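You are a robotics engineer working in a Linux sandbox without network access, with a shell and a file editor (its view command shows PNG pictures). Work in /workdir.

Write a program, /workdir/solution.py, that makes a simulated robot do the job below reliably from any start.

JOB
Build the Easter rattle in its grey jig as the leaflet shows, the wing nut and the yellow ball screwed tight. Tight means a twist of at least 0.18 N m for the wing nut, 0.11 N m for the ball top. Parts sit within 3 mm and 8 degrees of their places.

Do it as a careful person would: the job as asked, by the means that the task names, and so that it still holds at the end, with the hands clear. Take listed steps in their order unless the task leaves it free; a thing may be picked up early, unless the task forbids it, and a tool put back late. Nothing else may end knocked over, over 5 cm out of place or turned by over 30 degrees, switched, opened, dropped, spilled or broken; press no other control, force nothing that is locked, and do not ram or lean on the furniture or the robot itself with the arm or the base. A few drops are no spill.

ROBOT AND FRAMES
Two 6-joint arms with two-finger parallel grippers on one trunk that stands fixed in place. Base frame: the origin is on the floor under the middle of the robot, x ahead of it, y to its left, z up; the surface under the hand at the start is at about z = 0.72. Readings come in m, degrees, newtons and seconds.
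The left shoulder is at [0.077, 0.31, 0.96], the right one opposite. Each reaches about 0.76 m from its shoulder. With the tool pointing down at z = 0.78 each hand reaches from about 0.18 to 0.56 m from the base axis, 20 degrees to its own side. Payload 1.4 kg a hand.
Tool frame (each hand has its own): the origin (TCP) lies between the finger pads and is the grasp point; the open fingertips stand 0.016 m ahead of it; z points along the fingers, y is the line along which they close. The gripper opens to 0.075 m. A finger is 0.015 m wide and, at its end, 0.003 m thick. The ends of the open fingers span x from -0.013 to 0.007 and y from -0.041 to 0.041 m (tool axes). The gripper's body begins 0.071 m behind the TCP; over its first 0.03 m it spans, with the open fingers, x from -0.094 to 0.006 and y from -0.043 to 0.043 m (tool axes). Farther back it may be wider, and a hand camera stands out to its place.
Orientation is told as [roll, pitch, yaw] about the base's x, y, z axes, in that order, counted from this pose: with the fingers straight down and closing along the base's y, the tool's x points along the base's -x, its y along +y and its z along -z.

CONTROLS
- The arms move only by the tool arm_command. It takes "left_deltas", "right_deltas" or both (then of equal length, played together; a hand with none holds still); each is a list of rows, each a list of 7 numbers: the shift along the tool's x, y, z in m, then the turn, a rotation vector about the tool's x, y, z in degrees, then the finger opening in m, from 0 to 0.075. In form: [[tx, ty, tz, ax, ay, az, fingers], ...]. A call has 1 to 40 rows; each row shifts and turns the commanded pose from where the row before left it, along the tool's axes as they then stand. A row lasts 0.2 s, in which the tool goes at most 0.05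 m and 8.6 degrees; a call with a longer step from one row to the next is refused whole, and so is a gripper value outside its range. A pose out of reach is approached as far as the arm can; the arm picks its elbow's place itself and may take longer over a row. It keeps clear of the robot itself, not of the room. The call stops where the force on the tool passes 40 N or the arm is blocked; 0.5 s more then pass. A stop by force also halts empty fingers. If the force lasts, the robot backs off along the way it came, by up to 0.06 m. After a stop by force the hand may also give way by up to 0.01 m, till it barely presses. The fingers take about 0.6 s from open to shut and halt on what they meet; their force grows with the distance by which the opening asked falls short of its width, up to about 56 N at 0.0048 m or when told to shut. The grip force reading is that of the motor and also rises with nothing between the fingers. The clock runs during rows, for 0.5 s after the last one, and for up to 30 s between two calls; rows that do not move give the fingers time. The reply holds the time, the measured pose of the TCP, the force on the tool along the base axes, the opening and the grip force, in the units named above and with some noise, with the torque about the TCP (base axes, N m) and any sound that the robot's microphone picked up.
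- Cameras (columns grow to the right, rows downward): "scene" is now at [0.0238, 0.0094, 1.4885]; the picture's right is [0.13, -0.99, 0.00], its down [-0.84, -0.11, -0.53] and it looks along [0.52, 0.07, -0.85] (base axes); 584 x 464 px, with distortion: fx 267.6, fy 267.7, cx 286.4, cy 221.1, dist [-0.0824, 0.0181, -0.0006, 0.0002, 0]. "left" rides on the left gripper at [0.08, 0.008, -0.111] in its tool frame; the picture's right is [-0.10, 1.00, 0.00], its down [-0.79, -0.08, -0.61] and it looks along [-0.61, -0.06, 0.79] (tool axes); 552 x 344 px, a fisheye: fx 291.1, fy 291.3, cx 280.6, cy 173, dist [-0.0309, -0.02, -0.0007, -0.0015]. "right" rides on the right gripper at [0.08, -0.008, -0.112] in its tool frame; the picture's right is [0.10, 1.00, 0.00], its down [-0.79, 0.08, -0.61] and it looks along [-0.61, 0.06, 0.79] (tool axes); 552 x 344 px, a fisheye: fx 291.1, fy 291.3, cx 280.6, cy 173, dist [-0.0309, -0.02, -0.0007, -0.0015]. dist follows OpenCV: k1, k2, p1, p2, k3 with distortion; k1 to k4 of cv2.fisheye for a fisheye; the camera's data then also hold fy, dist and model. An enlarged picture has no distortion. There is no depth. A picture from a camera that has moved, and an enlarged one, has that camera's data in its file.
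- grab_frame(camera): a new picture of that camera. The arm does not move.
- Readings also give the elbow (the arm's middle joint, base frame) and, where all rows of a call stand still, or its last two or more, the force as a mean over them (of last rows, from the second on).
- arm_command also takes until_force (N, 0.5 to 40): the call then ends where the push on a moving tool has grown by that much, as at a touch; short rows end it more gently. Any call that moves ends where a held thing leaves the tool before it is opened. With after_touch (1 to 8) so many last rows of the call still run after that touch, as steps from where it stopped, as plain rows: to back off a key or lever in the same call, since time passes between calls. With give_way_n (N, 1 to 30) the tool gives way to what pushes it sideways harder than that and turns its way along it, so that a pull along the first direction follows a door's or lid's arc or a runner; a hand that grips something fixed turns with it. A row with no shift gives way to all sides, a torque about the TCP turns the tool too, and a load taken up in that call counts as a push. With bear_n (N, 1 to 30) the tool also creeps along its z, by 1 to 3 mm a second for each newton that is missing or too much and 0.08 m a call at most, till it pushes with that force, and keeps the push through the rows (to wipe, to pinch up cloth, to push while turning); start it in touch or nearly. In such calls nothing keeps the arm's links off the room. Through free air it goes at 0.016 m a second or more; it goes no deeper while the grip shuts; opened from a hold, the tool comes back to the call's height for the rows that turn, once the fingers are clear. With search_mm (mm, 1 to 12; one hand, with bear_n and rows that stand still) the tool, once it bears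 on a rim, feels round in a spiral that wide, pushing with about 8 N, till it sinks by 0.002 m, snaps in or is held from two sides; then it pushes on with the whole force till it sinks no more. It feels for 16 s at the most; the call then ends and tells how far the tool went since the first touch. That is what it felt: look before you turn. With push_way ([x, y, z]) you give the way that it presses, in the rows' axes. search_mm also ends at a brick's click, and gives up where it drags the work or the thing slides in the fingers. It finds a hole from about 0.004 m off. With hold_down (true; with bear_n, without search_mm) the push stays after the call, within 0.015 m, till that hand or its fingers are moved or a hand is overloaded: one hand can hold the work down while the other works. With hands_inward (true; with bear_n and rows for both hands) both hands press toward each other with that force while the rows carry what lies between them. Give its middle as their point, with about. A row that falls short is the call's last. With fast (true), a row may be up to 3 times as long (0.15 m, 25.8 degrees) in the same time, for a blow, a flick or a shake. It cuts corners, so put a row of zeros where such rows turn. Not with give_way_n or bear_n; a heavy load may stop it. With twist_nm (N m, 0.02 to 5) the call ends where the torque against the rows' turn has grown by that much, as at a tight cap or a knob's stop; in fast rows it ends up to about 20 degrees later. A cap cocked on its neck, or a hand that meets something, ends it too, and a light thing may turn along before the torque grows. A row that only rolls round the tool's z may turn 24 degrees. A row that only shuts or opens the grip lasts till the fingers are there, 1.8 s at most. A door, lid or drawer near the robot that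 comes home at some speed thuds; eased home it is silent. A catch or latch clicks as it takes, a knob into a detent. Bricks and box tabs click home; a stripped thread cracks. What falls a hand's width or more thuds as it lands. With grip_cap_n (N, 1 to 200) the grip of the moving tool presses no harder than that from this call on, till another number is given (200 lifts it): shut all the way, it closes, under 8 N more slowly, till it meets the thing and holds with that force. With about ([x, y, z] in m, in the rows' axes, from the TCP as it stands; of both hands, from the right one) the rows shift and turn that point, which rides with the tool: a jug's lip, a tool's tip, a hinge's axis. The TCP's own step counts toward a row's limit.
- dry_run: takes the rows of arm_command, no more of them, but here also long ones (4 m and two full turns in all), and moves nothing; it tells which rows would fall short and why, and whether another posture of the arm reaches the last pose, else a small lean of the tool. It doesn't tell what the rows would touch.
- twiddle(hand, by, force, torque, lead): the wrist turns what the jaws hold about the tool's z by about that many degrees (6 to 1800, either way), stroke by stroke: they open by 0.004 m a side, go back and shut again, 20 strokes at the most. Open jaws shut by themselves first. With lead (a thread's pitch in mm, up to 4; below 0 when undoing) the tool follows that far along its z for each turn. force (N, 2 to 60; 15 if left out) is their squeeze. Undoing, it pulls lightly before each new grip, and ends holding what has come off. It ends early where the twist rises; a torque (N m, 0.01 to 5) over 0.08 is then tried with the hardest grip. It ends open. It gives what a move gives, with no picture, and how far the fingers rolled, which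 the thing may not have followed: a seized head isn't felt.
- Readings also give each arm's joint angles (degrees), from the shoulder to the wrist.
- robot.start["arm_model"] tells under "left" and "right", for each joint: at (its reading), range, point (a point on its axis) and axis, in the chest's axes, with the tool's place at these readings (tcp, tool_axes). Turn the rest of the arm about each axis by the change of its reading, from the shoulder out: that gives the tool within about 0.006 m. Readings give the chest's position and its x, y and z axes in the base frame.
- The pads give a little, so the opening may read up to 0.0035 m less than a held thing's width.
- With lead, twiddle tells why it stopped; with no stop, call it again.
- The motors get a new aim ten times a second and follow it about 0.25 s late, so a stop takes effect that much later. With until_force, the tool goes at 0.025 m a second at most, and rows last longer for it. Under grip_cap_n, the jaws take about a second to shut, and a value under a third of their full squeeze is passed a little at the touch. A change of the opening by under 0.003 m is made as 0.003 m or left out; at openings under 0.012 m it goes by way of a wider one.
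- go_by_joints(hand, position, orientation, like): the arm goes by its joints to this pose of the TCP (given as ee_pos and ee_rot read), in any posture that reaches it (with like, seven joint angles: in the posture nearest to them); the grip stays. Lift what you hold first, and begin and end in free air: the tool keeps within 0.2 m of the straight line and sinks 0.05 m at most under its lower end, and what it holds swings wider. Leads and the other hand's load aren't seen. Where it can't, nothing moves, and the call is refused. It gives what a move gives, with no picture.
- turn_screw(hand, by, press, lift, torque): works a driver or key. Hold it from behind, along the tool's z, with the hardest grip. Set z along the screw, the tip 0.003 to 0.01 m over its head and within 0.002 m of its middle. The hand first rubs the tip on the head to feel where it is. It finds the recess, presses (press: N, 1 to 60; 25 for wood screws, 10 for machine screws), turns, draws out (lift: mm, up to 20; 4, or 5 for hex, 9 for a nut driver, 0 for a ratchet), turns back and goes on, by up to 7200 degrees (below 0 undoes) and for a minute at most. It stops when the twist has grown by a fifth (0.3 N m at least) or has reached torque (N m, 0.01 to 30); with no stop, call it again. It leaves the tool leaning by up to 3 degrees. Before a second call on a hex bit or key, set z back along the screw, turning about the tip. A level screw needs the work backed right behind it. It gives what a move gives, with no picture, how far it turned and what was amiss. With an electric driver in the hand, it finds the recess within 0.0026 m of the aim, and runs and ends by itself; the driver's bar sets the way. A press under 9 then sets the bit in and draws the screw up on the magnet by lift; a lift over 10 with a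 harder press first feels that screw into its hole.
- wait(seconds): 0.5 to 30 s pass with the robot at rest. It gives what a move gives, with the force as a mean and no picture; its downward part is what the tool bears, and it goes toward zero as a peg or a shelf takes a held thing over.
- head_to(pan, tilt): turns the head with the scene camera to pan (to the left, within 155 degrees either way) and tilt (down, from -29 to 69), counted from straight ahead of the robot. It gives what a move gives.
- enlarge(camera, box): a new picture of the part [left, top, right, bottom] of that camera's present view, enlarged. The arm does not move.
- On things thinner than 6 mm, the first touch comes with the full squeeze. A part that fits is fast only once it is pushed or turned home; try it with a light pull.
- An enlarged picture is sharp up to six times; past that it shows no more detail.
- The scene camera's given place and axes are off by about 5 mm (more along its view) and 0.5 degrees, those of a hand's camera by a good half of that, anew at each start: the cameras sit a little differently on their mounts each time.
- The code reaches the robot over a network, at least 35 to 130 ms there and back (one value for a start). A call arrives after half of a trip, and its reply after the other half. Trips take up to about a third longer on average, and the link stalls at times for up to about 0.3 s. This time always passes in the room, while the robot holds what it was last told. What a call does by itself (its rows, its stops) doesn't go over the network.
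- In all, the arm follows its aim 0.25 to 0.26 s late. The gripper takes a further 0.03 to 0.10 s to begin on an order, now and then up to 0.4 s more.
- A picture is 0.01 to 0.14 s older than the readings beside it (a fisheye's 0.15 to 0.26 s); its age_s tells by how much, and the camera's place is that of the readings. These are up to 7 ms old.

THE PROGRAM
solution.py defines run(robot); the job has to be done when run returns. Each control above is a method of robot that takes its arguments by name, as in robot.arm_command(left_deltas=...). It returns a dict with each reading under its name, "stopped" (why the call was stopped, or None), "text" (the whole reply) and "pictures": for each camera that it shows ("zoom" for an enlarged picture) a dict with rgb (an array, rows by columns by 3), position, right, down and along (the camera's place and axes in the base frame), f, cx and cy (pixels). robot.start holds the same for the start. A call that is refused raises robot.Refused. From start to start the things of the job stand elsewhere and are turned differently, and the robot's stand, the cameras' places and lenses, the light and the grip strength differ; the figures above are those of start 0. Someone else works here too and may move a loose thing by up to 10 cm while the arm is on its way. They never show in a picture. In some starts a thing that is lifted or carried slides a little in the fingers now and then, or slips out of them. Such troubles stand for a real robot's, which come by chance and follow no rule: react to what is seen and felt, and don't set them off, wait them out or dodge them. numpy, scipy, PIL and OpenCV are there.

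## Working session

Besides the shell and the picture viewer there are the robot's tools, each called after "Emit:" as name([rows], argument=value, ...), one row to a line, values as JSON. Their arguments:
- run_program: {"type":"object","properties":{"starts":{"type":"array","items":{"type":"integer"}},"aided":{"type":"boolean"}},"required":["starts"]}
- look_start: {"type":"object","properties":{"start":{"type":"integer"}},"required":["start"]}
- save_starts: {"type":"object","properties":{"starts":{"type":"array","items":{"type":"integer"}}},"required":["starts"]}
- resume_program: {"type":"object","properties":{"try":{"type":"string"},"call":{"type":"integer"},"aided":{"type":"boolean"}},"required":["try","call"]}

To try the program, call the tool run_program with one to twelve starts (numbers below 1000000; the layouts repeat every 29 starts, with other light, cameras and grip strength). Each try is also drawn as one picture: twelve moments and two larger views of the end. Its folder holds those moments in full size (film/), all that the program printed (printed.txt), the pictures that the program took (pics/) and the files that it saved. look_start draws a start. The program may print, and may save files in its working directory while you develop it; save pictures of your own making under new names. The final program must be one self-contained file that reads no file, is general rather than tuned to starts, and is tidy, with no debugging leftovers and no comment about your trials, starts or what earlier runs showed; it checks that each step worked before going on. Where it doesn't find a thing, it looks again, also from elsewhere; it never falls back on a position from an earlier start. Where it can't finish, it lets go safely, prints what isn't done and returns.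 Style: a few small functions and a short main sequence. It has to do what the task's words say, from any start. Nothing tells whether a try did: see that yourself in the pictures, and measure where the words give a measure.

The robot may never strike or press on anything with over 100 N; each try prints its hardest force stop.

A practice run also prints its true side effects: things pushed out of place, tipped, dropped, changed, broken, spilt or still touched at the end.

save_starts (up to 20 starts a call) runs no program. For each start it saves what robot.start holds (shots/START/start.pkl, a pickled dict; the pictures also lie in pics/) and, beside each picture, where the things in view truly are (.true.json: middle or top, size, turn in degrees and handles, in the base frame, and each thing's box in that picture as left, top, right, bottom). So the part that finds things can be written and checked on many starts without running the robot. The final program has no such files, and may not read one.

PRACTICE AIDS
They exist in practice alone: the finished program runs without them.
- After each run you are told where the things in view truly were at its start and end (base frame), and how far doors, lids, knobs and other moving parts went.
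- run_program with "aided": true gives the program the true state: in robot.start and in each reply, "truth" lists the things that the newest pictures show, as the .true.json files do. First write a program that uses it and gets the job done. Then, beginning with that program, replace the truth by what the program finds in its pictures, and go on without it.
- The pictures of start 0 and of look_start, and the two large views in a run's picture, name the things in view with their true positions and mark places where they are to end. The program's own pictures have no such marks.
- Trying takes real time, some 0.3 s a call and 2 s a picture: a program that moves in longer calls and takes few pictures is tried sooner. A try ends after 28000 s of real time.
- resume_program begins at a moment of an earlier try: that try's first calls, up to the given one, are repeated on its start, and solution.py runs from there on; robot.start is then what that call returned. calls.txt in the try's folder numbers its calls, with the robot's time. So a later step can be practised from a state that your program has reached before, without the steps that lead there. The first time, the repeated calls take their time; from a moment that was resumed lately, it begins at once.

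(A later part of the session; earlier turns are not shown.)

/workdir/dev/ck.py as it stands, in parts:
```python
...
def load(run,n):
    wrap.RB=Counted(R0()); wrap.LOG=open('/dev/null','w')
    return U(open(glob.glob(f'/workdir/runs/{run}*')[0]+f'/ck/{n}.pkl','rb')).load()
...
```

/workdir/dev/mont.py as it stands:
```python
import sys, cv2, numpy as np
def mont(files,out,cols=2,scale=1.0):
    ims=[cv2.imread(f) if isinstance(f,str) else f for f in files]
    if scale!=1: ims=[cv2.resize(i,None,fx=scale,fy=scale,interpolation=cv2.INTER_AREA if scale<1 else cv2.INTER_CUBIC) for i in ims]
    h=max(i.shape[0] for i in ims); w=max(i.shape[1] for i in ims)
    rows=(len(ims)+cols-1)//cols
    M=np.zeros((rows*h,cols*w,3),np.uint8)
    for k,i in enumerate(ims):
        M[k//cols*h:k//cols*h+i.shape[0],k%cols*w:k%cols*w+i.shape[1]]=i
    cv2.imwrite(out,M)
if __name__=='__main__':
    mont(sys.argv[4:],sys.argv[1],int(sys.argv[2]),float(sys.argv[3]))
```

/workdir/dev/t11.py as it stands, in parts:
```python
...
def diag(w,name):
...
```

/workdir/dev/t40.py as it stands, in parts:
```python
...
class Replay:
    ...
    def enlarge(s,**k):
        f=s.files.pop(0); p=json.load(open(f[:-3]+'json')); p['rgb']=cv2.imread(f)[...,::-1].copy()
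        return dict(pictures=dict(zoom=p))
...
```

```bash
cd /workdir/runs/045_start167; ls pics | wc -l; ls pics | head -8; f=$(ls pics/*.json | sed -n 20p); cat $f; python - <<'E'
import json,glob,numpy as np
fs=sorted(glob.glob('pics/*.json'),key=lambda f:int(f.split('/')[1].split('_')[0]))
last=None
for f in fs:
    d=json.load(open(f))
    p=np.round(d['position'],3)
    if last is None or abs(p-last).max()>0.002:
        n=int(f.split('/')[1].split('_')[0])
        if n>200: print(f,p,np.round(d['along'],2))
    last=p
E
```

```text
920
000_left.json
000_left.png
000_right.json
000_right.png
000_scene.json
000_scene.png
009_zoom.json
009_zoom.png
{"position": [0.3883, -0.1317, 0.8632], "right": [-0.509, 0.8538, -0.1093], "down": [0.1051, 0.1877, 0.9766], "along": [0.8543, 0.4856, -0.1853], "f": 413.3, "cx": 277.1, "cy": 277.0, "age_s": 0.224}pics/202_zoom.json [ 0.433 -0.085  0.78 ] [-0.02  1.   -0.1 ]
pics/209_zoom.json [ 0.431 -0.087  0.793] [-0.02  0.99 -0.11]
pics/213_zoom.json [ 0.565 -0.191  0.935] [-0.01  0.99 -0.12]
pics/215_zoom.json [ 0.565 -0.193  0.904] [-0.    0.99 -0.13]
pics/216_zoom.json [0.03  0.006 1.496] [ 0.6   0.04 -0.8 ]
pics/218_zoom.json [ 0.564 -0.192  0.901] [-0.01  0.99 -0.12]
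pics/219_zoom.json [0.03  0.006 1.496] [ 0.6   0.04 -0.8 ]
pics/223_zoom.json [ 0.566 -0.191  0.904] [-0.01  0.99 -0.12]
pics/224_zoom.json [0.03  0.006 1.496] [ 0.6   0.04 -0.8 ]
pics/227_zoom.json [ 0.567 -0.191  0.904] [-0.01  0.99 -0.12]
pics/228_zoom.json [0.03  0.006 1.496] [ 0.6   0.04 -0.8 ]
pics/231_zoom.json [ 0.567 -0.19   0.903] [-0.01  0.99 -0.12]
pics/232_zoom.json [0.03  0.006 1.496] [ 0.6   0.04 -0.8 ]
pics/234_zoom.json [ 0.566 -0.19   0.895] [-0.01  0.99 -0.12]
pics/235_zoom.json [0.03  0.006 1.496] [ 0.6   0.04 -0.8 ]
pics/238_zoom.json [ 0.566 -0.189  0.887] [-0.01  0.99 -0.12]
pics/239_zoom.json [0.03  0.006 1.496] [ 0.6   0.04 -0.8 ]
pics/241_zoom.json [ 0.565 -0.189  0.881] [-0.01  0.99 -0.12]
pics/242_zoom.json [0.03  0.006 1.496] [ 0.6   0.04 -0.8 ]
pics/244_zoom.json [ 0.566 -0.188  0.876] [-0.01  0.99 -0.12]
pics/245_zoom.json [0.03  0.006 1.496] [ 0.6   0.04 -0.8 ]
pics/247_zoom.json [ 0.565 -0.188  0.87 ] [-0.01  0.99 -0.12]
pics/248_zoom.json [0.03  0.006 1.496] [ 0.6   0.04 -0.8 ]
pics/251_zoom.json [ 0.566 -0.189  0.866] [-0.01  0.99 -0.12]
pics/252_zoom.json [0.03  0.006 1.496] [ 0.6   0.04 -0.8 ]
pics/254_zoom.json [ 0.566 -0.189  0.862] [-0.01  0.99 -0.12]
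pics/255_zoom.json [0.03  0.006 1.496] [ 0.6   0.04 -0.8 ]
pics/257_zoom.json [ 0.565 -0.188  0.854] [-0.01  0.99 -0.12]
pics/258_zoom.json [0.03  0.006 1.496] [ 0.6   0.04 -0.8 ]
pics/260_zoom.json [ 0.565 -0.189  0.848] [-0.01  0.99 -0.12]
pics/261_zoom.json [0.03  0.006 1.496] [ 0.6   0.04 -0.8 ]
pics/263_zoom.json [ 0.565 -0.189  0.844] [-0.01  0.99 -0.12]
pics/264_zoom.json [0.03  0.006 1.496] [ 0.6   0.04 -0.8 ]
pics/268_zoom.json [ 0.564 -0.189  0.868] [-0.01  0.99 -0.12]
pics/269_zoom.json [0.03  0.006 1.496] [ 0.6   0.04 -0.8 ]
pics/277_zoom.json [0.322 0.352 0.884] [ 0.91  0.01 -0.41]
pics/279_zoom.json [0.322 0.352 0.842] [ 0.91  0.   -0.42]
pics/281_zoom.json [0.322 0.352 0.824] [ 0.91  0.   -0.42]
pics/287_zoom.json [0.32  0.352 0.841] [ 0.91  0.   -0.42]
pics/291_zoom.json [0.448 0.116 0.979] [ 0.83 -0.37 -0.41]
pics/293_zoom.json [0.448 0.117 0.95 ] [ 0.83 -0.37 -0.43]
pics/294_zoom.json [0.03  0.006 1.496] [ 0.6   0.04 -0.8 ]
pics/296_zoom.json [0.45  0.122 0.946] [ 0.81 -0.4  -0.42]
pics/297_zoom.json [0.03  0.006 1.496] [ 0.6   0.04 -0.8 ]
pics/300_zoom.json [0.452 0.125 0.944] [ 0.82 -0.4  -0.42]
pics/301_zoom.json [0.03  0.006 1.496] [ 0.6   0.04 -0.8 ]
pics/304_zoom.json [0.452 0.124 0.945] [ 0.82 -0.4  -0.41]
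pics/305_zoom.json [0.03  0.006 1.496] [ 0.6   0.04 -0.8 ]
pics/307_zoom.json [0.452 0.124 0.947] [ 0.81 -0.41 -0.41]
pics/308_zoom.json [0.03  0.006 1.496] [ 0.6   0.04 -0.8 ]
pics/310_zoom.json [0.451 0.125 0.94 ] [ 0.81 -0.42 -0.42]
pics/311_zoom.json [0.03  0.006 1.496] [ 0.6   0.04 -0.8 ]
pics/313_zoom.json [0.453 0.123 0.944] [ 0.81 -0.41 -0.41]
pics/314_zoom.json [0.03  0.006 1.496] [ 0.6   0.04 -0.8 ]
pics/316_zoom.json [0.452 0.122 0.944] [ 0.81 -0.41 -0.41]
pics/317_zoom.json [0.03  0.006 1.496] [ 0.6   0.04 -0.8 ]
pics/319_zoom.json [0.452 0.124 0.941] [ 0.81 -0.42 -0.42]
pics/320_zoom.json [0.03  0.006 1.496] [ 0.6   0.04 -0.8 ]
pics/323_zoom.json [0.451 0.122 0.935] [ 0.81 -0.41 -0.41]
pics/324_zoom.json [0.03  0.006 1.496] [ 0.6   0.04 -0.8 ]
pics/326_zoom.json [0.451 0.122 0.93 ] [ 0.81 -0.41 -0.41]
pics/327_zoom.json [0.03  0.006 1.496] [ 0.6   0.04 -0.8 ]
pics/329_zoom.json [0.451 0.123 0.925] [ 0.81 -0.41 -0.41]
pics/330_zoom.json [0.03  0.006 1.496] [ 0.6   0.04 -0.8 ]
pics/333_zoom.json [0.453 0.124 0.922] [ 0.81 -0.42 -0.41]
pics/334_zoom.json [0.03  0.006 1.496] [ 0.6   0.04 -0.8 ]
pics/336_zoom.json [0.453 0.125 0.919] [ 0.81 -0.42 -0.41]
pics/337_zoom.json [0.03  0.006 1.496] [ 0.6   0.04 -0.8 ]
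pics/340_zoom.json [0.452 0.126 0.916] [ 0.81 -0.42 -0.41]
pics/341_zoom.json [0.03  0.006 1.496] [ 0.6   0.04 -0.8 ]
pics/343_zoom.json [0.452 0.128 0.909] [ 0.8  -0.43 -0.41]
pics/344_zoom.json [0.03  0.006 1.496] [ 0.6   0.04 -0.8 ]
pics/346_zoom.json [0.453 0.127 0.906] [ 0.81 -0.43 -0.4 ]
pics/347_zoom.json [0.03  0.006 1.496] [ 0.6   0.04 -0.8 ]
pics/349_zoom.json [0.453 0.127 0.904] [ 0.81 -0.43 -0.4 ]
pics/350_zoom.json [0.03  0.006 1.496] [ 0.6   0.04 -0.8 ]
pics/352_zoom.json [0.452 0.126 0.898] [ 0.81 -0.43 -0.4 ]
pics/353_zoom.json [0.03  0.006 1.496] [ 0.6   0.04 -0.8 ]
pics/355_zoom.json [0.452 0.124 0.897] [ 0.81 -0.42 -0.4 ]
pics/356_zoom.json [0.03  0.006 1.496] [ 0.6   0.04 -0.8 ]
pics/358_zoom.json [0.451 0.122 0.895] [ 0.82 -0.41 -0.4 ]
pics/359_zoom.json [0.03  0.006 1.496] [ 0.6   0.04 -0.8 ]
pics/361_zoom.json [0.451 0.122 0.895] [ 0.82 -0.41 -0.4 ]
pics/362_zoom.json [0.03  0.006 1.496] [ 0.6   0.04 -0.8 ]
pics/366_zoom.json [0.45  0.124 0.921] [ 0.82 -0.41 -0.41]
pics/367_zoom.json [0.03  0.006 1.496] [ 0.6   0.04 -0.8 ]
pics/375_zoom.json [ 0.542 -0.242  0.867] [ 0.3  -0.94 -0.18]
pics/377_zoom.json [ 0.541 -0.244  0.815] [ 0.3  -0.94 -0.18]
pics/381_zoom.json [ 0.542 -0.246  0.792] [ 0.29 -0.94 -0.17]
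pics/388_zoom.json [ 0.539 -0.246  0.805] [ 0.29 -0.94 -0.17]
pics/394_zoom.json [ 0.562 -0.214  0.942] [ 0.01  0.98 -0.21]
pics/397_zoom.json [ 0.564 -0.213  0.921] [ 0.    0.98 -0.21]
pics/398_zoom.json [0.03  0.006 1.496] [ 0.6   0.04 -0.8 ]
pics/400_zoom.json [ 0.564 -0.213  0.919] [ 0.01  0.98 -0.21]
pics/401_zoom.json [0.03  0.006 1.496] [ 0.6   0.04 -0.8 ]
pics/403_zoom.json [ 0.564 -0.213  0.919] [ 0.01  0.98 -0.21]
pics/404_zoom.json [0.03  0.006 1.496] [ 0.6   0.04 -0.8 ]
pics/406_zoom.json [ 0.566 -0.214  0.92 ] [ 0.01  0.98 -0.21]
pics/407_zoom.json [0.03  0.006 1.496] [ 0.6   0.04 -0.8 ]
pics/410_zoom.json [ 0.567 -0.214  0.917] [ 0.01  0.98 -0.21]
pics/411_zoom.json [0.03  0.006 1.496] [ 0.6   0.04 -0.8 ]
pics/413_zoom.json [ 0.566 -0.213  0.914] [ 0.01  0.98 -0.21]
pics/414_zoom.json [0.03  0.006 1.496] [ 0.6   0.04 -0.8 ]
pics/416_zoom.json [ 0.568 -0.213  0.91 ] [ 0.    0.98 -0.2 ]
pics/417_zoom.json [0.03  0.006 1.496] [ 0.6   0.04 -0.8 ]
pics/420_zoom.json [ 0.566 -0.212  0.902] [ 0.    0.98 -0.21]
pics/421_zoom.json [0.03  0.006 1.496] [ 0.6   0.04 -0.8 ]
pics/423_zoom.json [ 0.565 -0.212  0.893] [ 0.    0.98 -0.21]
pics/424_zoom.json [0.03  0.006 1.496] [ 0.6   0.04 -0.8 ]
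pics/426_zoom.json [ 0.564 -0.211  0.884] [ 0.    0.98 -0.21]
pics/427_zoom.json [0.03  0.006 1.496] [ 0.6   0.04 -0.8 ]
pics/429_zoom.json [ 0.564 -0.211  0.876] [-0.    0.98 -0.2 ]
pics/430_zoom.json [0.03  0.006 1.496] [ 0.6   0.04 -0.8 ]
pics/432_zoom.json [ 0.564 -0.211  0.871] [-0.    0.98 -0.2 ]
pics/433_zoom.json [0.03  0.006 1.496] [ 0.6   0.04 -0.8 ]
pics/435_zoom.json [ 0.565 -0.211  0.869] [-0.    0.98 -0.2 ]
pics/436_zoom.json [0.03  0.006 1.496] [ 0.6   0.04 -0.8 ]
pics/439_zoom.json [ 0.565 -0.211  0.867] [-0.    0.98 -0.2 ]
pics/440_zoom.json [0.03  0.006 1.496] [ 0.6   0.04 -0.8 ]
pics/444_zoom.json [ 0.564 -0.211  0.893] [-0.    0.98 -0.2 ]
pics/445_zoom.json [0.03  0.006 1.496] [ 0.6   0.04 -0.8 ]
pics/449_zoom.json [ 0.469 -0.386  0.894] [-0.05  0.84 -0.54]
pics/451_zoom.json [ 0.47  -0.387  0.887] [-0.04  0.84 -0.54]
pics/453_zoom.json [ 0.47  -0.387  0.866] [-0.05  0.84 -0.54]
pics/460_zoom.json [ 0.469 -0.386  0.88 ] [-0.05  0.84 -0.54]
pics/461_zoom.json [0.03  0.006 1.496] [ 0.6   0.04 -0.8 ]
pics/465_zoom.json [ 0.438 -0.049  0.854] [-0.03  0.86 -0.5 ]
pics/467_zoom.json [ 0.439 -0.047  0.84 ] [-0.03  0.87 -0.5 ]
pics/468_zoom.json [0.03  0.006 1.496] [ 0.6   0.04 -0.8 ]
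pics/485_zoom.json [0.439 0.23  0.855] [-0.02 -0.99 -0.1 ]
pics/488_zoom.json [0.438 0.226 0.796] [-0.04 -1.   -0.08]
pics/490_zoom.json [0.44  0.227 0.776] [-0.04 -1.   -0.06]
pics/495_zoom.json [0.436 0.226 0.791] [-0.03 -1.   -0.08]
pics/496_zoom.json [0.03  0.006 1.496] [ 0.6   0.04 -0.8 ]
pics/500_zoom.json [0.573 0.158 0.927] [-0.06 -1.   -0.07]
pics/502_zoom.json [0.572 0.157 0.881] [-0.06 -1.   -0.07]
pics/503_zoom.json [0.03  0.006 1.496] [ 0.6   0.04 -0.8 ]
pics/505_zoom.json [0.575 0.156 0.884] [-0.06 -1.   -0.07]
pics/506_zoom.json [0.03  0.006 1.496] [ 0.6   0.04 -0.8 ]
pics/508_zoom.json [0.574 0.156 0.882] [-0.06 -1.   -0.07]
pics/509_zoom.json [0.03  0.006 1.496] [ 0.6   0.04 -0.8 ]
pics/511_zoom.json [0.573 0.156 0.881] [-0.06 -1.   -0.08]
pics/512_zoom.json [0.03  0.006 1.496] [ 0.6   0.04 -0.8 ]
pics/515_zoom.json [0.574 0.155 0.884] [-0.06 -1.   -0.08]
pics/516_zoom.json [0.03  0.006 1.496] [ 0.6   0.04 -0.8 ]
pics/519_zoom.json [0.574 0.155 0.883] [-0.06 -1.   -0.07]
pics/520_zoom.json [0.03  0.006 1.496] [ 0.6   0.04 -0.8 ]
pics/522_zoom.json [0.573 0.156 0.876] [-0.06 -1.   -0.08]
pics/523_zoom.json [0.03  0.006 1.496] [ 0.6   0.04 -0.8 ]
pics/525_zoom.json [0.574 0.156 0.878] [-0.06 -1.   -0.08]
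pics/526_zoom.json [0.03  0.006 1.496] [ 0.6   0.04 -0.8 ]
pics/528_zoom.json [0.574 0.156 0.877] [-0.06 -1.   -0.08]
pics/529_zoom.json [0.03  0.006 1.496] [ 0.6   0.04 -0.8 ]
pics/532_zoom.json [0.575 0.155 0.874] [-0.07 -0.99 -0.08]
pics/533_zoom.json [0.03  0.006 1.496] [ 0.6   0.04 -0.8 ]
pics/535_zoom.json [0.575 0.156 0.87 ] [-0.07 -1.   -0.08]
pics/536_zoom.json [0.03  0.006 1.496] [ 0.6   0.04 -0.8 ]
pics/538_zoom.json [0.574 0.156 0.868] [-0.06 -0.99 -0.08]
pics/539_zoom.json [0.03  0.006 1.496] [ 0.6   0.04 -0.8 ]
pics/541_zoom.json [0.574 0.156 0.863] [-0.06 -1.   -0.08]
pics/542_zoom.json [0.03  0.006 1.496] [ 0.6   0.04 -0.8 ]
pics/544_zoom.json [0.573 0.156 0.857] [-0.06 -1.   -0.08]
pics/545_zoom.json [0.03  0.006 1.496] [ 0.6   0.04 -0.8 ]
pics/548_zoom.json [0.573 0.156 0.853] [-0.06 -1.   -0.08]
pics/549_zoom.json [0.03  0.006 1.496] [ 0.6   0.04 -0.8 ]
pics/551_zoom.json [0.576 0.156 0.851] [-0.06 -1.   -0.08]
pics/552_zoom.json [0.03  0.006 1.496] [ 0.6   0.04 -0.8 ]
pics/554_zoom.json [0.576 0.156 0.849] [-0.06 -1.   -0.07]
pics/555_zoom.json [0.03  0.006 1.496] [ 0.6   0.04 -0.8 ]
pics/559_zoom.json [0.575 0.156 0.875] [-0.06 -1.   -0.07]
pics/560_zoom.json [0.03  0.006 1.496] [ 0.6   0.04 -0.8 ]
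pics/565_zoom.json [0.518 0.216 0.915] [ 0.32  0.67 -0.67]
pics/568_zoom.json [0.514 0.218 0.888] [ 0.31  0.67 -0.68]
pics/570_zoom.json [0.514 0.218 0.868] [ 0.31  0.67 -0.67]
pics/578_zoom.json [0.512 0.217 0.878] [ 0.3   0.67 -0.68]
pics/584_zoom.json [0.416 0.164 0.861] [ 0.1   0.72 -0.69]
pics/586_zoom.json [0.418 0.162 0.846] [ 0.11  0.72 -0.69]
pics/587_zoom.json [0.03  0.006 1.496] [ 0.6   0.04 -0.8 ]
pics/600_zoom.json [0.424 0.059 0.867] [ 0.    0.99 -0.17]
pics/602_zoom.json [0.425 0.058 0.814] [ 0.01  0.99 -0.16]
pics/604_zoom.json [0.425 0.058 0.795] [ 0.01  0.99 -0.16]
pics/611_zoom.json [0.424 0.056 0.806] [ 0.01  0.99 -0.17]
pics/615_zoom.json [ 0.515 -0.219  0.939] [-0.02  0.98 -0.2 ]
pics/618_zoom.json [ 0.569 -0.217  0.92 ] [-0.02  0.98 -0.21]
pics/619_zoom.json [0.03  0.006 1.496] [ 0.6   0.04 -0.8 ]
pics/621_zoom.json [ 0.57  -0.219  0.916] [-0.02  0.98 -0.21]
pics/622_zoom.json [0.03  0.006 1.496] [ 0.6   0.04 -0.8 ]
pics/624_zoom.json [ 0.568 -0.218  0.91 ] [-0.    0.98 -0.2 ]
pics/625_zoom.json [0.03  0.006 1.496] [ 0.6   0.04 -0.8 ]
pics/629_zoom.json [ 0.568 -0.218  0.912] [-0.01  0.98 -0.21]
pics/630_zoom.json [0.03  0.006 1.496] [ 0.6   0.04 -0.8 ]
pics/632_zoom.json [ 0.569 -0.218  0.914] [-0.01  0.98 -0.21]
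pics/633_zoom.json [0.03  0.006 1.496] [ 0.6   0.04 -0.8 ]
pics/635_zoom.json [ 0.57  -0.217  0.909] [-0.01  0.98 -0.21]
pics/636_zoom.json [0.03  0.006 1.496] [ 0.6   0.04 -0.8 ]
pics/638_zoom.json [ 0.567 -0.217  0.898] [-0.01  0.98 -0.21]
pics/639_zoom.json [0.03  0.006 1.496] [ 0.6   0.04 -0.8 ]
pics/641_zoom.json [ 0.567 -0.215  0.889] [-0.01  0.98 -0.2 ]
pics/642_zoom.json [0.03  0.006 1.496] [ 0.6   0.04 -0.8 ]
pics/646_zoom.json [ 0.567 -0.216  0.917] [-0.01  0.98 -0.2 ]
pics/647_zoom.json [0.03  0.006 1.496] [ 0.6   0.04 -0.8 ]
pics/651_zoom.json [ 0.53  -0.294  0.874] [-0.21 -0.93 -0.3 ]
pics/653_zoom.json [ 0.524 -0.293  0.82 ] [-0.2  -0.93 -0.29]
pics/655_zoom.json [ 0.52  -0.292  0.797] [-0.18 -0.94 -0.28]
pics/666_zoom.json [0.03  0.006 1.496] [ 0.6   0.04 -0.8 ]
pics/686_zoom.json [0.605 0.213 0.983] [-0.01 -0.62 -0.78]
pics/695_zoom.json [ 0.462 -0.277  0.989] [ 0.18  0.09 -0.98]
pics/699_zoom.json [ 0.469 -0.481  0.983] [ 0.09  0.61 -0.79]
pics/707_zoom.json [0.449 0.495 0.976] [-0.08 -0.4  -0.91]
pics/711_zoom.json [0.277 0.456 0.981] [ 0.5   0.22 -0.84]
pics/719_zoom.json [0.228 0.07  0.95 ] [ 0.72 -0.29 -0.63]
pics/727_zoom.json [0.494 0.194 1.002] [ 0.3  -0.18 -0.94]
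pics/734_zoom.json [ 0.507 -0.234  0.953] [ 0.66 -0.39 -0.64]
pics/738_zoom.json [0.03  0.006 1.496] [ 0.6   0.04 -0.8 ]
pics/759_zoom.json [ 0.623 -0.198  1.003] [ 0.05  0.55 -0.84]
pics/767_zoom.json [0.5   0.295 0.979] [ 0.19 -0.34 -0.92]
pics/776_zoom.json [ 0.443 -0.062  0.997] [-0.03 -0.22 -0.97]
pics/784_zoom.json [0.336 0.398 0.957] [ 0.7  -0.27 -0.66]
pics/792_zoom.json [ 0.453 -0.221  0.986] [ 0.32 -0.09 -0.94]
pics/799_zoom.json [0.226 0.272 0.943] [ 0.65 -0.41 -0.63]
pics/804_zoom.json [0.588 0.293 1.015] [ 0.24  0.05 -0.97]
pics/813_zoom.json [0.227 0.138 1.06 ] [ 0.36  0.64 -0.68]
pics/818_zoom.json [0.03  0.006 1.496] [ 0.6   0.04 -0.8 ]
pics/837_zoom.json [0.583 0.133 0.998] [ 0.39 -0.14 -0.91]
pics/846_zoom.json [ 0.467 -0.241  0.995] [ 0.32  0.3  -0.9 ]
pics/854_zoom.json [0.389 0.46  1.003] [ 0.27  0.   -0.96]
pics/859_zoom.json [0.428 0.134 0.968] [-0.15 -0.7  -0.7 ]
pics/864_zoom.json [0.276 0.128 0.958] [ 0.58  0.45 -0.68]
pics/871_zoom.json [ 0.386 -0.501  0.954] [ 0.42  0.64 -0.64]
pics/878_zoom.json [0.294 0.151 0.942] [ 0.5  -0.41 -0.77]
pics/882_zoom.json [0.589 0.282 1.014] [ 0.27  0.23 -0.93]
pics/887_zoom.json [0.03  0.006 1.496] [ 0.6   0.04 -0.8 ]
pics/907_zoom.json [0.567 0.25  0.946] [ 0.05 -0.78 -0.62]
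pics/915_zoom.json [ 0.492 -0.442  0.957] [ 0.2   0.72 -0.66]
pics/923_zoom.json [0.335 0.439 0.953] [ 0.61 -0.49 -0.62]
pics/927_zoom.json [0.287 0.178 0.952] [ 0.59 -0.45 -0.67]
pics/931_zoom.json [0.543 0.143 1.001] [ 0.35  0.4  -0.85]
pics/938_zoom.json [ 0.269 -0.375  0.958] [ 0.46 -0.16 -0.87]
pics/945_zoom.json [0.312 0.402 0.981] [ 0.41  0.3  -0.86]
pics/951_zoom.json [0.4   0.232 1.011] [-0.05 -0.32 -0.95]
pics/955_zoom.json [0.03  0.006 1.496] [ 0.6   0.04 -0.8 ]
pics/975_zoom.json [ 0.59  -0.226  0.97 ] [ 0.06  0.69 -0.72]
pics/983_zoom.json [ 0.502 -0.002  0.968] [-0.21 -0.7  -0.69]
pics/988_zoom.json [0.454 0.003 0.975] [-0.16  0.38 -0.91]
pics/993_zoom.json [0.61  0.316 1.011] [-0.16 -0.01 -0.99]
pics/997_zoom.json [0.466 0.242 0.972] [ 0.49 -0.47 -0.74]
pics/1001_zoom.json [0.255 0.231 0.956] [ 0.48 -0.43 -0.77]
pics/1008_zoom.json [ 0.318 -0.348  0.968] [ 0.54  0.21 -0.82]
pics/1012_zoom.json [ 0.411 -0.453  0.955] [ 0.28  0.7  -0.66]
pics/1017_zoom.json [0.03  0.006 1.496] [ 0.6   0.04 -0.8 ]
pics/1036_zoom.json [0.54  0.179 0.975] [ 0.22 -0.61 -0.76]
pics/1043_zoom.json [ 0.385 -0.347  0.982] [ 0.27  0.51 -0.81]
pics/1051_zoom.json [ 0.497 -0.123  0.993] [-0.25 -0.49 -0.83]
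pics/1056_zoom.json [0.406 0.474 0.991] [ 0.36 -0.47 -0.81]
pics/1063_zoom.json [ 0.35  -0.117  0.968] [ 0.42  0.46 -0.78]
pics/1070_zoom.json [0.35  0.243 0.991] [ 0.51  0.23 -0.83]
pics/1078_zoom.json [ 0.556 -0.505  0.965] [ 0.26  0.69 -0.68]
pics/1082_zoom.json [ 0.566 -0.176  0.98 ] [ 0.22  0.23 -0.95]
pics/1087_zoom.json [0.03  0.006 1.496] [ 0.6   0.04 -0.8 ]
pics/1107_zoom.json [0.54  0.152 0.995] [ 0.15 -0.44 -0.89]
pics/1116_zoom.json [ 0.571 -0.188  1.017] [-0.02  0.2  -0.98]
pics/1124_zoom.json [0.361 0.484 0.978] [ 0.35 -0.56 -0.75]
pics/1129_zoom.json [ 0.461 -0.062  1.018] [-0.19 -0.01 -0.98]
pics/1137_zoom.json [ 0.447 -0.358  1.01 ] [ 0.21  0.31 -0.93]
pics/1144_zoom.json [0.383 0.388 0.984] [ 0.16 -0.25 -0.95]
pics/1150_zoom.json [0.546 0.264 0.997] [ 0.3  -0.3  -0.91]
pics/1154_zoom.json [0.302 0.057 0.969] [ 0.06 -0.59 -0.81]
pics/1159_zoom.json [0.03  0.006 1.496] [ 0.6   0.04 -0.8 ]
```

```bash
cd /workdir/runs/045_start167; export PYTHONPATH=/workdir/dev:$PYTHONPATH; ls film; ls pics | awk -F_ '$1>=646 && $1<=690' | grep png | tr '\n' ' '; python /workdir/dev/mont.py /tmp/m.png 3 0.75 pics/651_zoom.png pics/653_zoom.png pics/655_zoom.png; awk '$1>=600 && $1<=650' calls.txt | tr '\n' ';'; python - <<'E'
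import json,glob,numpy as np
fs=sorted(glob.glob('pics/*.json'),key=lambda f:int(f.split('/')[1].split('_')[0]))
last=None
for f in fs:
    d=json.load(open(f))
    p=np.round(d['position'],3)
    if p[2]>1.3: continue
    if last is None or abs(p-last).max()>0.03:
        n=int(f.split('/')[1].split('_')[0])
        if n<200: print(f,p,np.round(d['along'],2))
        last=p
E
```

```text
00_0s.png
01_58s.png
02_120s.png
03_182s.png
04_258s.png
05_401s.png
06_551s.png
07_838s.png
08_983s.png
09_1154s.png
10_1436s.png
11_1682s.png
646_zoom.png 647_zoom.png 651_zoom.png 653_zoom.png 655_zoom.png 666_zoom.png 667_zoom.png 668_zoom.png 669_zoom.png 670_zoom.png 671_zoom.png 672_zoom.png 673_zoom.png 674_zoom.png 675_zoom.png 676_zoom.png 677_zoom.png 678_zoom.png 679_zoom.png 680_zoom.png 681_zoom.png 686_zoom.png 600 618.7 s enlarge;601 619.8 s arm_command;602 620.6 s arm_command;603 622.2 s arm_command;604 622.2 s enlarge;605 622.8 s enlarge;606 624.8 s arm_command;607 632.3 s arm_command;608 633.7 s arm_command;609 633.7 s enlarge;610 635.7 s arm_command;611 635.8 s enlarge;612 637.5 s arm_command;613 637.6 s enlarge;614 639.1 s arm_command;615 640.1 s arm_command;616 641.0 s arm_command;617 642.5 s arm_command;618 644.6 s arm_command;619 647.0 s arm_command;620 648.0 s arm_command;621 653.2 s arm_command;622 654.1 s arm_command;623 654.2 s enlarge;624 654.2 s enlarge;625 654.3 s enlarge;626 654.4 s enlarge;627 654.4 s enlarge;628 654.5 s enlarge;629 654.6 s enlarge;630 654.6 s enlarge;631 657.6 s enlarge;632 657.7 s enlarge;633 657.7 s enlarge;634 657.8 s enlarge;635 657.9 s enlarge;636 657.9 s enlarge;637 658.0 s enlarge;638 658.0 s enlarge;639 662.3 s arm_command;640 670.9 s arm_command;641 672.2 s arm_command;642 673.6 s arm_command;643 673.7 s enlarge;644 679.7 s arm_command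;645 688.3 s arm_command;646 689.6 s arm_command;647 690.6 s arm_command;648 691.5 s arm_command;649 695.7 s arm_command;650 697.3 s arm_command;pics/000_left.json [0.173 0.109 1.12 ] [ 0.61 -0.07 -0.79]
pics/000_right.json [ 0.28  -0.232  1.084] [ 0.61  0.06 -0.79]
pics/024_zoom.json [0.512 0.103 0.864] [ 0.89 -0.36 -0.3 ]
pics/028_zoom.json [0.512 0.098 0.826] [ 0.88 -0.39 -0.26]
pics/037_zoom.json [0.31  0.085 0.825] [ 0.81 -0.56 -0.18]
pics/056_zoom.json [ 0.388 -0.132  0.863] [ 0.85  0.49 -0.19]
pics/058_zoom.json [ 0.385 -0.12   0.807] [ 0.89  0.45 -0.12]
pics/074_zoom.json [ 0.374 -0.405  0.834] [ 0.91 -0.13 -0.4 ]
pics/094_zoom.json [ 0.448 -0.045  0.857] [-0.02 -0.98 -0.18]
pics/111_zoom.json [0.426 0.078 0.983] [ 0.97 -0.09 -0.21]
pics/113_zoom.json [0.426 0.077 0.875] [ 0.98 -0.09 -0.2 ]
pics/158_zoom.json [0.424 0.076 0.845] [ 0.98 -0.08 -0.2 ]
pics/198_zoom.json [ 0.435 -0.086  0.859] [-0.01  0.99 -0.11]
```

View /tmp/m.png

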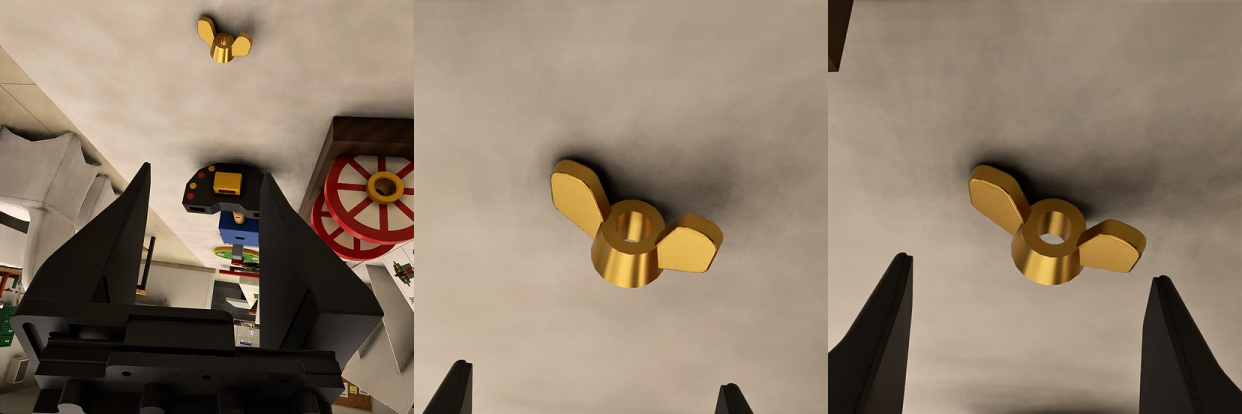

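```bash
cd /workdir; cp solution.py dev/final_v045.py; cat > solution.py <<'E'
import numpy as np
def show(robot, tag, r):
    print(tag, r['time_s'], r['right_ee_pos'], r['right_ee_rot'], r['right_width'], r['right_grip_force'], r['right_ft_force'], r.get('stopped'))
    for cam in ('right', 'scene'):
        g = robot.grab_frame(camera=cam)
        print('   ', [{k: v for k, v in t.items() if k != 'box'} for t in g.get('truth', []) if 'nut' in str(t)])
    robot.enlarge(camera='right', box=[200, 100, 360, 240])
def run(robot):
    show(robot, 'start', robot.start)
    show(robot, 'shut', robot.arm_command(right_deltas=[[0] * 7]))
    from scipy.spatial.transform import Rotation
    R = Rotation.from_euler('xyz', robot.start['right_ee_rot'], True).as_matrix() @ np.diag([-1, 1, -1])
    d = (R.T @ [0, 0, 0.005]).round(4).tolist()
    show(robot, 'lift', robot.arm_command(right_deltas=[d + [0, 0, 0, 0]] * 8 + [[0] * 7]))
    show(robot, 'wait', robot.wait(seconds=1))
E
cat src/c_plan.py | sed -n 1,400p | grep -n "def \|^[A-Z_]* =" 
```

```text
5:WORK_AREA = np.c_[oblong(-0.46, 0.58, -0.25, 0.2), np.zeros(4)]  # in the jig's frame
6:SAFE_HEIGHT = TABLE + 0.17
7:PAD = np.array([0.0025, 0, 0.012])  # the point of the finger pads that is laid on a grip point
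8:STAND_OFF = 0.1  # from how far a hand reaches for what the other holds
9:MAKESHIFT = 4  # the cost of a grip that is good for carrying a part, but not for fitting it
16:    def __init__(self, frame, bodies):
30:    def cells(T, points):
34:    def room(self, T, points, classes):
39:    def bed(self, view, shape, T, lift, tip):
52:    def elbow_room(self, T, points):
58:    def admits(self, tools, widths, extra):
67:def sure_grips(name):
82:def jaws_round(name, frame, pitches, radius):
90:def all_grips(name):
109:def grasps(name):
115:def holds(name, tool, width):
124:def strain(side, tools):
136:def grasp_costs(side, name, poses, ground, among=None):
149:def stopovers(part, jig, ground):
164:def cheapest(options):
168:def shortlist(cost, spread):
173:def best_stopover(part, jig, ground, fetch, deliver):
179:    def options(costs):
204:def laying(side, part, jig, ground):
215:def best_handover(name, jig, fetch, deliver):
222:    def holders(side, costs):
```

Emit:
resume_program(try="045_start167", call=617, aided=true)

```text
start 167: the program ran to its end; ended at 648 s after 15 calls; force stops 0; side effects: rattle nut is still touched; picture: runs/046_start167/film.png
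truly, at the start (base frame, m): rattle handle middle [0.449, -0.179, 0.789], turned -87.0 degrees; plain cheek middle [0.623, 0.132, 0.755], turned -80.0 degrees; cog wheel middle [0.448, 0.35, 0.732], turned -153.0 degrees; slotted end block middle [0.58, -0.377, 0.733], turned 105.0 degrees; wooden reed middle [0.465, -0.273, 0.753], turned -87.0 degrees; painted cheek middle [0.554, 0.305, 0.738], turned -107.0 degrees; wing nut middle [0.508, -0.065, 0.727], turned -152.0 degrees; ball top middle [0.558, -0.177, 0.734], turned -33.0 degrees; rattle parts block middle [0.433, -0.24, 0.735], turned -87.0 degrees; cart wheel middle [0.61, -0.52, 0.769], turned -90.0 degrees; rooster body middle [0.487, -0.595, 0.746], turned -90.0 degrees
truly, at the end (base frame, m): rattle handle middle [0.565, 0.07, 0.791], turned 0.0 degrees; plain cheek middle [0.565, -0.008, 0.827], turned -90.0 degrees; cog wheel middle [0.565, 0.07, 0.821], turned -180.0 degrees; slotted end block middle [0.566, -0.078, 0.821], turned -90.0 degrees; wooden reed middle [0.565, -0.011, 0.82], turned -90.0 degrees; painted cheek middle [0.565, -0.008, 0.837], turned -90.0 degrees; wing nut middle [0.493, -0.42, 0.756], turned 168.0 degrees; ball top middle [0.558, -0.177, 0.734], turned -33.0 degrees; cart wheel middle [0.61, -0.52, 0.769], turned -90.0 degrees; rooster body middle [0.487, -0.595, 0.746], turned -90.0 degrees; rattle parts block middle [0.433, -0.239, 0.735], turned -87.0 degrees; cart wheel middle [0.61, -0.585, 0.769], turned -90.0 degrees; wheel parts block middle [0.61, -0.635, 0.731], turned -90.0 degrees; linchpin middle [0.61, -0.695, 0.746], turned -90.0 degrees; axle block middle [0.49, -0.74, 0.741], turned -90.0 degrees; drawbar grip middle [0.61, -0.745, 0.755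], turned -90.0 degrees
start 642.5 [0.5004, -0.4193, 0.7406] [3.8, -36.2, -106.2] 0.0304 53.1 [-0.3, 0.2, 1.9] None
    [{'name': 'wing nut', 'centre': [0.496, -0.421, 0.727], 'size': [0.033, 0.014, 0.018], 'yaw': 168.0, 'tilt': 89, 'foot_top_z': [0.715, 0.739]}]
    [{'name': 'wing nut', 'centre': [0.496, -0.421, 0.727], 'size': [0.033, 0.014, 0.018], 'yaw': 168.0, 'tilt': 89, 'foot_top_z': [0.715, 0.739]}]
shut 643.4 [0.5004, -0.4193, 0.7406] [3.8, -36.2, -106.2] 0.0304 53.0 [-0.7, 0.3, 1.6] None
    [{'name': 'wing nut', 'centre': [0.496, -0.421, 0.727], 'size': [0.033, 0.014, 0.018], 'yaw': 168.0, 'tilt': 89, 'foot_top_z': [0.715, 0.739]}]
    [{'name': 'wing nut', 'centre': [0.496, -0.421, 0.727], 'size': [0.033, 0.014, 0.018], 'yaw': 168.0, 'tilt': 89, 'foot_top_z': [0.715, 0.739]}]
lift 646.2 [0.497, -0.4196, 0.7698] [2.5, -36.3, -105.7] 0.0304 52.4 [-0.9, 0.7, -0.2] None
    [{'name': 'wing nut', 'centre': [0.493, -0.42, 0.756], 'size': [0.033, 0.014, 0.018], 'yaw': 168.0, 'tilt': 89, 'foot_top_z': [0.744, 0.767]}]
    [{'name': 'wing nut', 'centre': [0.493, -0.42, 0.756], 'size': [0.033, 0.014, 0.018], 'yaw': 168.0, 'tilt': 89, 'foot_top_z': [0.744, 0.767]}]
wait 647.9 [0.4971, -0.4192, 0.7697] [2.5, -36.4, -105.6] 0.0304 52.5 [0.8, -0.4, -1.2] None
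    [{'name': 'wing nut', 'centre': [0.493, -0.42, 0.756], 'size': [0.033, 0.014, 0.018], 'yaw': 168.0, 'tilt': 89, 'foot_top_z': [0.744, 0.767]}]
    [{'name': 'wing nut', 'centre': [0.493, -0.42, 0.756], 'size': [0.033, 0.014, 0.018], 'yaw': 168.0, 'tilt': 89, 'foot_top_z': [0.744, 0.767]}]
```

```bash
cd /workdir; cat > solution.py <<'E'
import numpy as np
def show(robot, tag, r):
    print(tag, r['time_s'], r['right_ee_pos'], r['right_ee_rot'], r['right_width'], r['right_grip_force'], r['right_ft_force'], r.get('stopped'))
    for cam in ('right', 'scene'):
        g = robot.grab_frame(camera=cam)
        print('   ', [{k: v for k, v in t.items() if k != 'box'} for t in g.get('truth', []) if 'nut' in str(t)])
def run(robot):
    print(robot.start['text'])
    show(robot, 'start', robot.start)
    show(robot, 'wait', robot.wait(seconds=1))
E
sed -n 60,148p src/c_plan.py
```

```text
        clear = np.zeros(len(tools), bool)
        for width in np.unique(widths):
            for k in np.array_split(np.flatnonzero(widths == width), len(tools) // 500 + 1):
                clear[k] = self.room(tools[k], *hand_points(min(width + extra, 75))) > 0
        return clear


def sure_grips(name):
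    """Where to grip a part for fitting it: (a point in mm, the direction of closing in degrees, cost)."""
    faces = [((x, 0, z), 90, abs(x - 78) / 40 + max(z - 4, 0) / 5) for x in range(18, 160, 15) for z in (4, 5.7, 7.2)]
    return dict(
        handle=[((0, 0, z), a, cost) for z, cost in ((36, 1), (50, 0), (58, 0.2), (92, 1.5)) for a in (0, 90)],
        plain=faces + [((164, 0, 36), a, MAKESHIFT) for a in range(0, 180, 15)],
        cog=[((0, 0, z), a, z / 20) for z in (10, 15, 19) for a in np.arange(22.5, 180, 45)],
        block=[((x, 0, z), 90, abs(x - 148) / 20 + z / 20) for x in (136, 148, 160) for z in (12, 18)]
        + [((148, 0, z), 0, 2 + z / 20) for z in (12, 18)],
        reed=[((x, 0, z), 90, abs(x) / 30 + z / 20) for x in (-45, -30, -15, 0, 15) for z in (12, 17)],
        painted=faces,
        nut=[((0, 0, 12), 0, 0), ((0, 0, 10), 0, 0.2), ((0, 0, 8), 90, 1)],
        ball=[((0, 0, z), a, z / 10 - 1.1) for z in (11, 16) for a in range(0, 180, 15)])[name]


def jaws_round(name, frame, pitches, radius):
    """Tool poses that close on a part along a frame's x axis, and the part's width (mm) within a radius of that axis."""
    near = apply(inv(frame), SHAPES[name].cloud(0.001))
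    span = near[norm(near[:, 1:], axis=1) < radius, 0]
    R = np.concatenate([frame[:3, :3] @ rz(-90) @ ry(pitches) @ flip for flip in rz([0, 180])])
    return pose(apply(frame, [(span.min() + span.max()) / 2, 0, 0]) - R @ PAD, R), round(np.ptp(span) * 1000)


def all_grips(name):
    """Sets of (tool poses, width, cost): the sure grips, and makeshift ones from all sides however the part lies."""
    for point, direction, cost in sure_grips(name):
        yield *jaws_round(name, pose(np.divide(point, 1000), rz(direction)), np.arange(0, 360, 5), 0.005), cost
    shape = SHAPES[name]
    ways = ([0], range(0, 180, 15), (-25, 0, 25)) if shape.length < 0.1 else ((-0.04, 0.04), [90], [0])
    for attitude, shift, direction, slant in itertools.product(ATTITUDES[name] if name != 'handle' else [], *ways):
        lying = resting(shape, attitude, np.array([shift, 0]), 0)
        x, _, z = apply(lying, shape.cloud(0.002)).T
        top = z[abs(x) < 0.01].max()
        frame = pose([0, 0, max(top - 0.009, 0)], rz(direction) @ ry(slant))
        tools, width = jaws_round(name, inv(lying) @ frame, np.arange(130, 235, 5), 0.011)
        if width < 64:
            tools = lying @ tools
            tools[:, 2, 3] += (min(0.2 * top, 0.002) - lowest(tools, fingers(width + (14 if top > 0.02 else 6)))).clip(0)
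            yield inv(lying) @ tools, width, MAKESHIFT + 2 * abs(np.sin(np.radians(2 * direction))) + abs(slant) / 12


@functools.lru_cache(None)
def grasps(name):
    """All tool poses in a part's frame that grip it, with their widths in mm and their costs."""
    clear = [(T, width, cost) for tools, width, cost in all_grips(name) for T in tools if holds(name, T, width)]
    return [np.array(column) for column in zip(*clear)]


def holds(name, tool, width):
    """Whether a grasp lays both pads on a part and keeps the hand off the rest of it."""
    x, y, z = apply(inv(tool), SHAPES[name].cloud(0.002)).T * 1000
    in_palm = (z < -55) & (x < 13) & (x > -102) & (abs(y) < 50) | (norm([x - 87, y, z + 120], axis=0) < 30)
    in_finger = (abs(y) > width / 2 + 2.5) & (abs(y) < width / 2 + 30) & (z < 17) & (x < 8) & (x > z - 23)
    between = y[(z < 15) & (x < 7) & (x > z - 21)]
    return not (in_palm | in_finger).any() and len(between) > 0 and np.ptp(between) > width / 2


def strain(side, tools):
    """A cost for tool poses that lean far, look level or near a joint limit; infinite out of reach or at the trunk."""
    spare = slack(side, tools)
    lean = np.degrees(np.arccos(-tools[..., 2, 2].clip(-1, 1)))
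    backward = np.degrees(np.arcsin(tools[..., 2, 0].clip(0, 1)))
    sight = np.degrees(np.arcsin(tools[..., 2, :3] @ [0.53, 0, -0.84]))
    cost = ((lean - 15) / 30) ** 2 + backward / 20 + np.maximum(20 - sight, 0) / 8
    cost += np.maximum(20 - spare, 0) ** 2 / 80 + np.maximum(8 - spare, 0)
    x, y, z = np.moveaxis(tools[..., :3, :] @ WRIST, -1, 0)
    return np.where((spare > 0) & (lean < 97) & ((x > 0.21) | (abs(y) > 0.17) | (z > 0.93)), cost, np.inf)


def grasp_costs(side, name, poses, ground, among=None):
    """The cost of each grasp for holding a part at all these poses; the first is where the jaws work."""
    tools, widths, _ = grasps(name)
    cost = np.full(len(tools), np.inf)
    k = np.flatnonzero((poses[0] @ tools)[:, 2, 2] < -0.17 if among is None else among)
    cost[k] = np.max([strain(side, T @ tools[k]) for T in poses], axis=0)
    checks = [(poses[0], 6, np.inf), (poses[0], 1, np.inf), *[(T, 16, np.inf) for T in poses[2:]], (poses[0], 12, 1.5)]
    for T, extra, penalty in checks:
        k = np.flatnonzero(np.isfinite(cost))
        cost[k[~ground.admits(T @ tools[k], widths[k], extra)]] += penalty
    return cost
```

Emit:
resume_program(try="045_start167", call=618, aided=true)

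```text
start 167: the program ran to its end; ended at 646 s after 5 calls; force stops 0; side effects: rattle nut is still touched; picture: runs/047_start167/film.png
truly, at the start (base frame, m): rattle handle middle [0.449, -0.179, 0.789], turned -87.0 degrees; plain cheek middle [0.623, 0.132, 0.755], turned -80.0 degrees; cog wheel middle [0.448, 0.35, 0.732], turned -153.0 degrees; slotted end block middle [0.58, -0.377, 0.733], turned 105.0 degrees; wooden reed middle [0.465, -0.273, 0.753], turned -87.0 degrees; painted cheek middle [0.554, 0.305, 0.738], turned -107.0 degrees; wing nut middle [0.508, -0.065, 0.727], turned -152.0 degrees; ball top middle [0.558, -0.177, 0.734], turned -33.0 degrees; rattle parts block middle [0.433, -0.24, 0.735], turned -87.0 degrees; cart wheel middle [0.61, -0.52, 0.769], turned -90.0 degrees; rooster body middle [0.487, -0.595, 0.746], turned -90.0 degrees
truly, at the end (base frame, m): rattle handle middle [0.565, 0.07, 0.791], turned 0.0 degrees; plain cheek middle [0.565, -0.008, 0.827], turned -90.0 degrees; cog wheel middle [0.565, 0.07, 0.821], turned -180.0 degrees; slotted end block middle [0.566, -0.078, 0.821], turned -90.0 degrees; painted cheek middle [0.565, -0.008, 0.837], turned -90.0 degrees; wing nut middle [0.495, -0.42, 0.757], turned 168.0 degrees; ball top middle [0.558, -0.177, 0.734], turned -33.0 degrees; cart wheel middle [0.61, -0.52, 0.769], turned -90.0 degrees; rooster body middle [0.487, -0.595, 0.746], turned -90.0 degrees; rattle parts block middle [0.433, -0.239, 0.735], turned -87.0 degrees; cart wheel middle [0.61, -0.585, 0.769], turned -90.0 degrees; wheel parts block middle [0.61, -0.635, 0.731], turned -90.0 degrees; axle block middle [0.49, -0.74, 0.741], turned -90.0 degrees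; candelabrum leaflet middle [0.831, -0.19, 0.853], turned 90.0 degrees; rooster cart leaflet middle [0.829, -0.68, 0.853], turned -90.0 degrees
time_s: 644.6
left_ee_pos: [0.2046, 0.5146, 0.9641]
left_ee_rot: [-1.5, -2.1, 57.1]
left_ft_force: [-0.3, 1.0, -0.5]
left_wrist_torque: [0.02, 0.01, 0.0]
left_width: 0.0518
left_grip_force: 0.0
left_joint angles: [-57.0, 4.9, 0.0, 102.8, 70.3, 88.5, 0.1]
left_elbow: [0.0832, 0.3362, 1.2232]
right_ee_pos: [0.4983, -0.4192, 0.7709]
right_ee_rot: [2.8, -36.3, -105.6]
right_ft_force: [-4.2, 0.2, 0.2]
right_wrist_torque: [0.01, -0.03, 0.0]
right_width: 0.0304
right_grip_force: 53.1
right_joint angles: [-7.2, 52.7, 0.0, 78.2, 51.8, 126.4, 98.4]
right_elbow: [0.2879, -0.3292, 1.12]
right joints allow a turn about the tool's z of: [10.0, -220.0]
chest position: [0.0, 0.0001, 0.96]
chest axes: [[1.0, 0.0, 0.0], [0.0, 1.0, 0.0], [0.0, 0.0, 1.0]]
head pan, tilt: [4.2, 52.8]
start 644.6 [0.4983, -0.4192, 0.7709] [2.8, -36.3, -105.6] 0.0304 53.1 [-4.2, 0.2, 0.2] None
    [{'name': 'wing nut', 'centre': [0.495, -0.42, 0.757], 'size': [0.033, 0.014, 0.018], 'yaw': 168.0, 'tilt': 89, 'foot_top_z': [0.745, 0.769]}]
    [{'name': 'wing nut', 'centre': [0.495, -0.42, 0.757], 'size': [0.033, 0.014, 0.018], 'yaw': 168.0, 'tilt': 89, 'foot_top_z': [0.745, 0.769]}]
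wait 646.3 [0.4985, -0.4194, 0.7711] [2.9, -36.3, -105.7] 0.0304 52.5 [0.2, -0.5, -0.4] None
    [{'name': 'wing nut', 'centre': [0.495, -0.42, 0.757], 'size': [0.033, 0.014, 0.018], 'yaw': 168.0, 'tilt': 89, 'foot_top_z': [0.745, 0.769]}]
    [{'name': 'wing nut', 'centre': [0.495, -0.42, 0.757], 'size': [0.033, 0.014, 0.018], 'yaw': 168.0, 'tilt': 89, 'foot_top_z': [0.745, 0.769]}]
```

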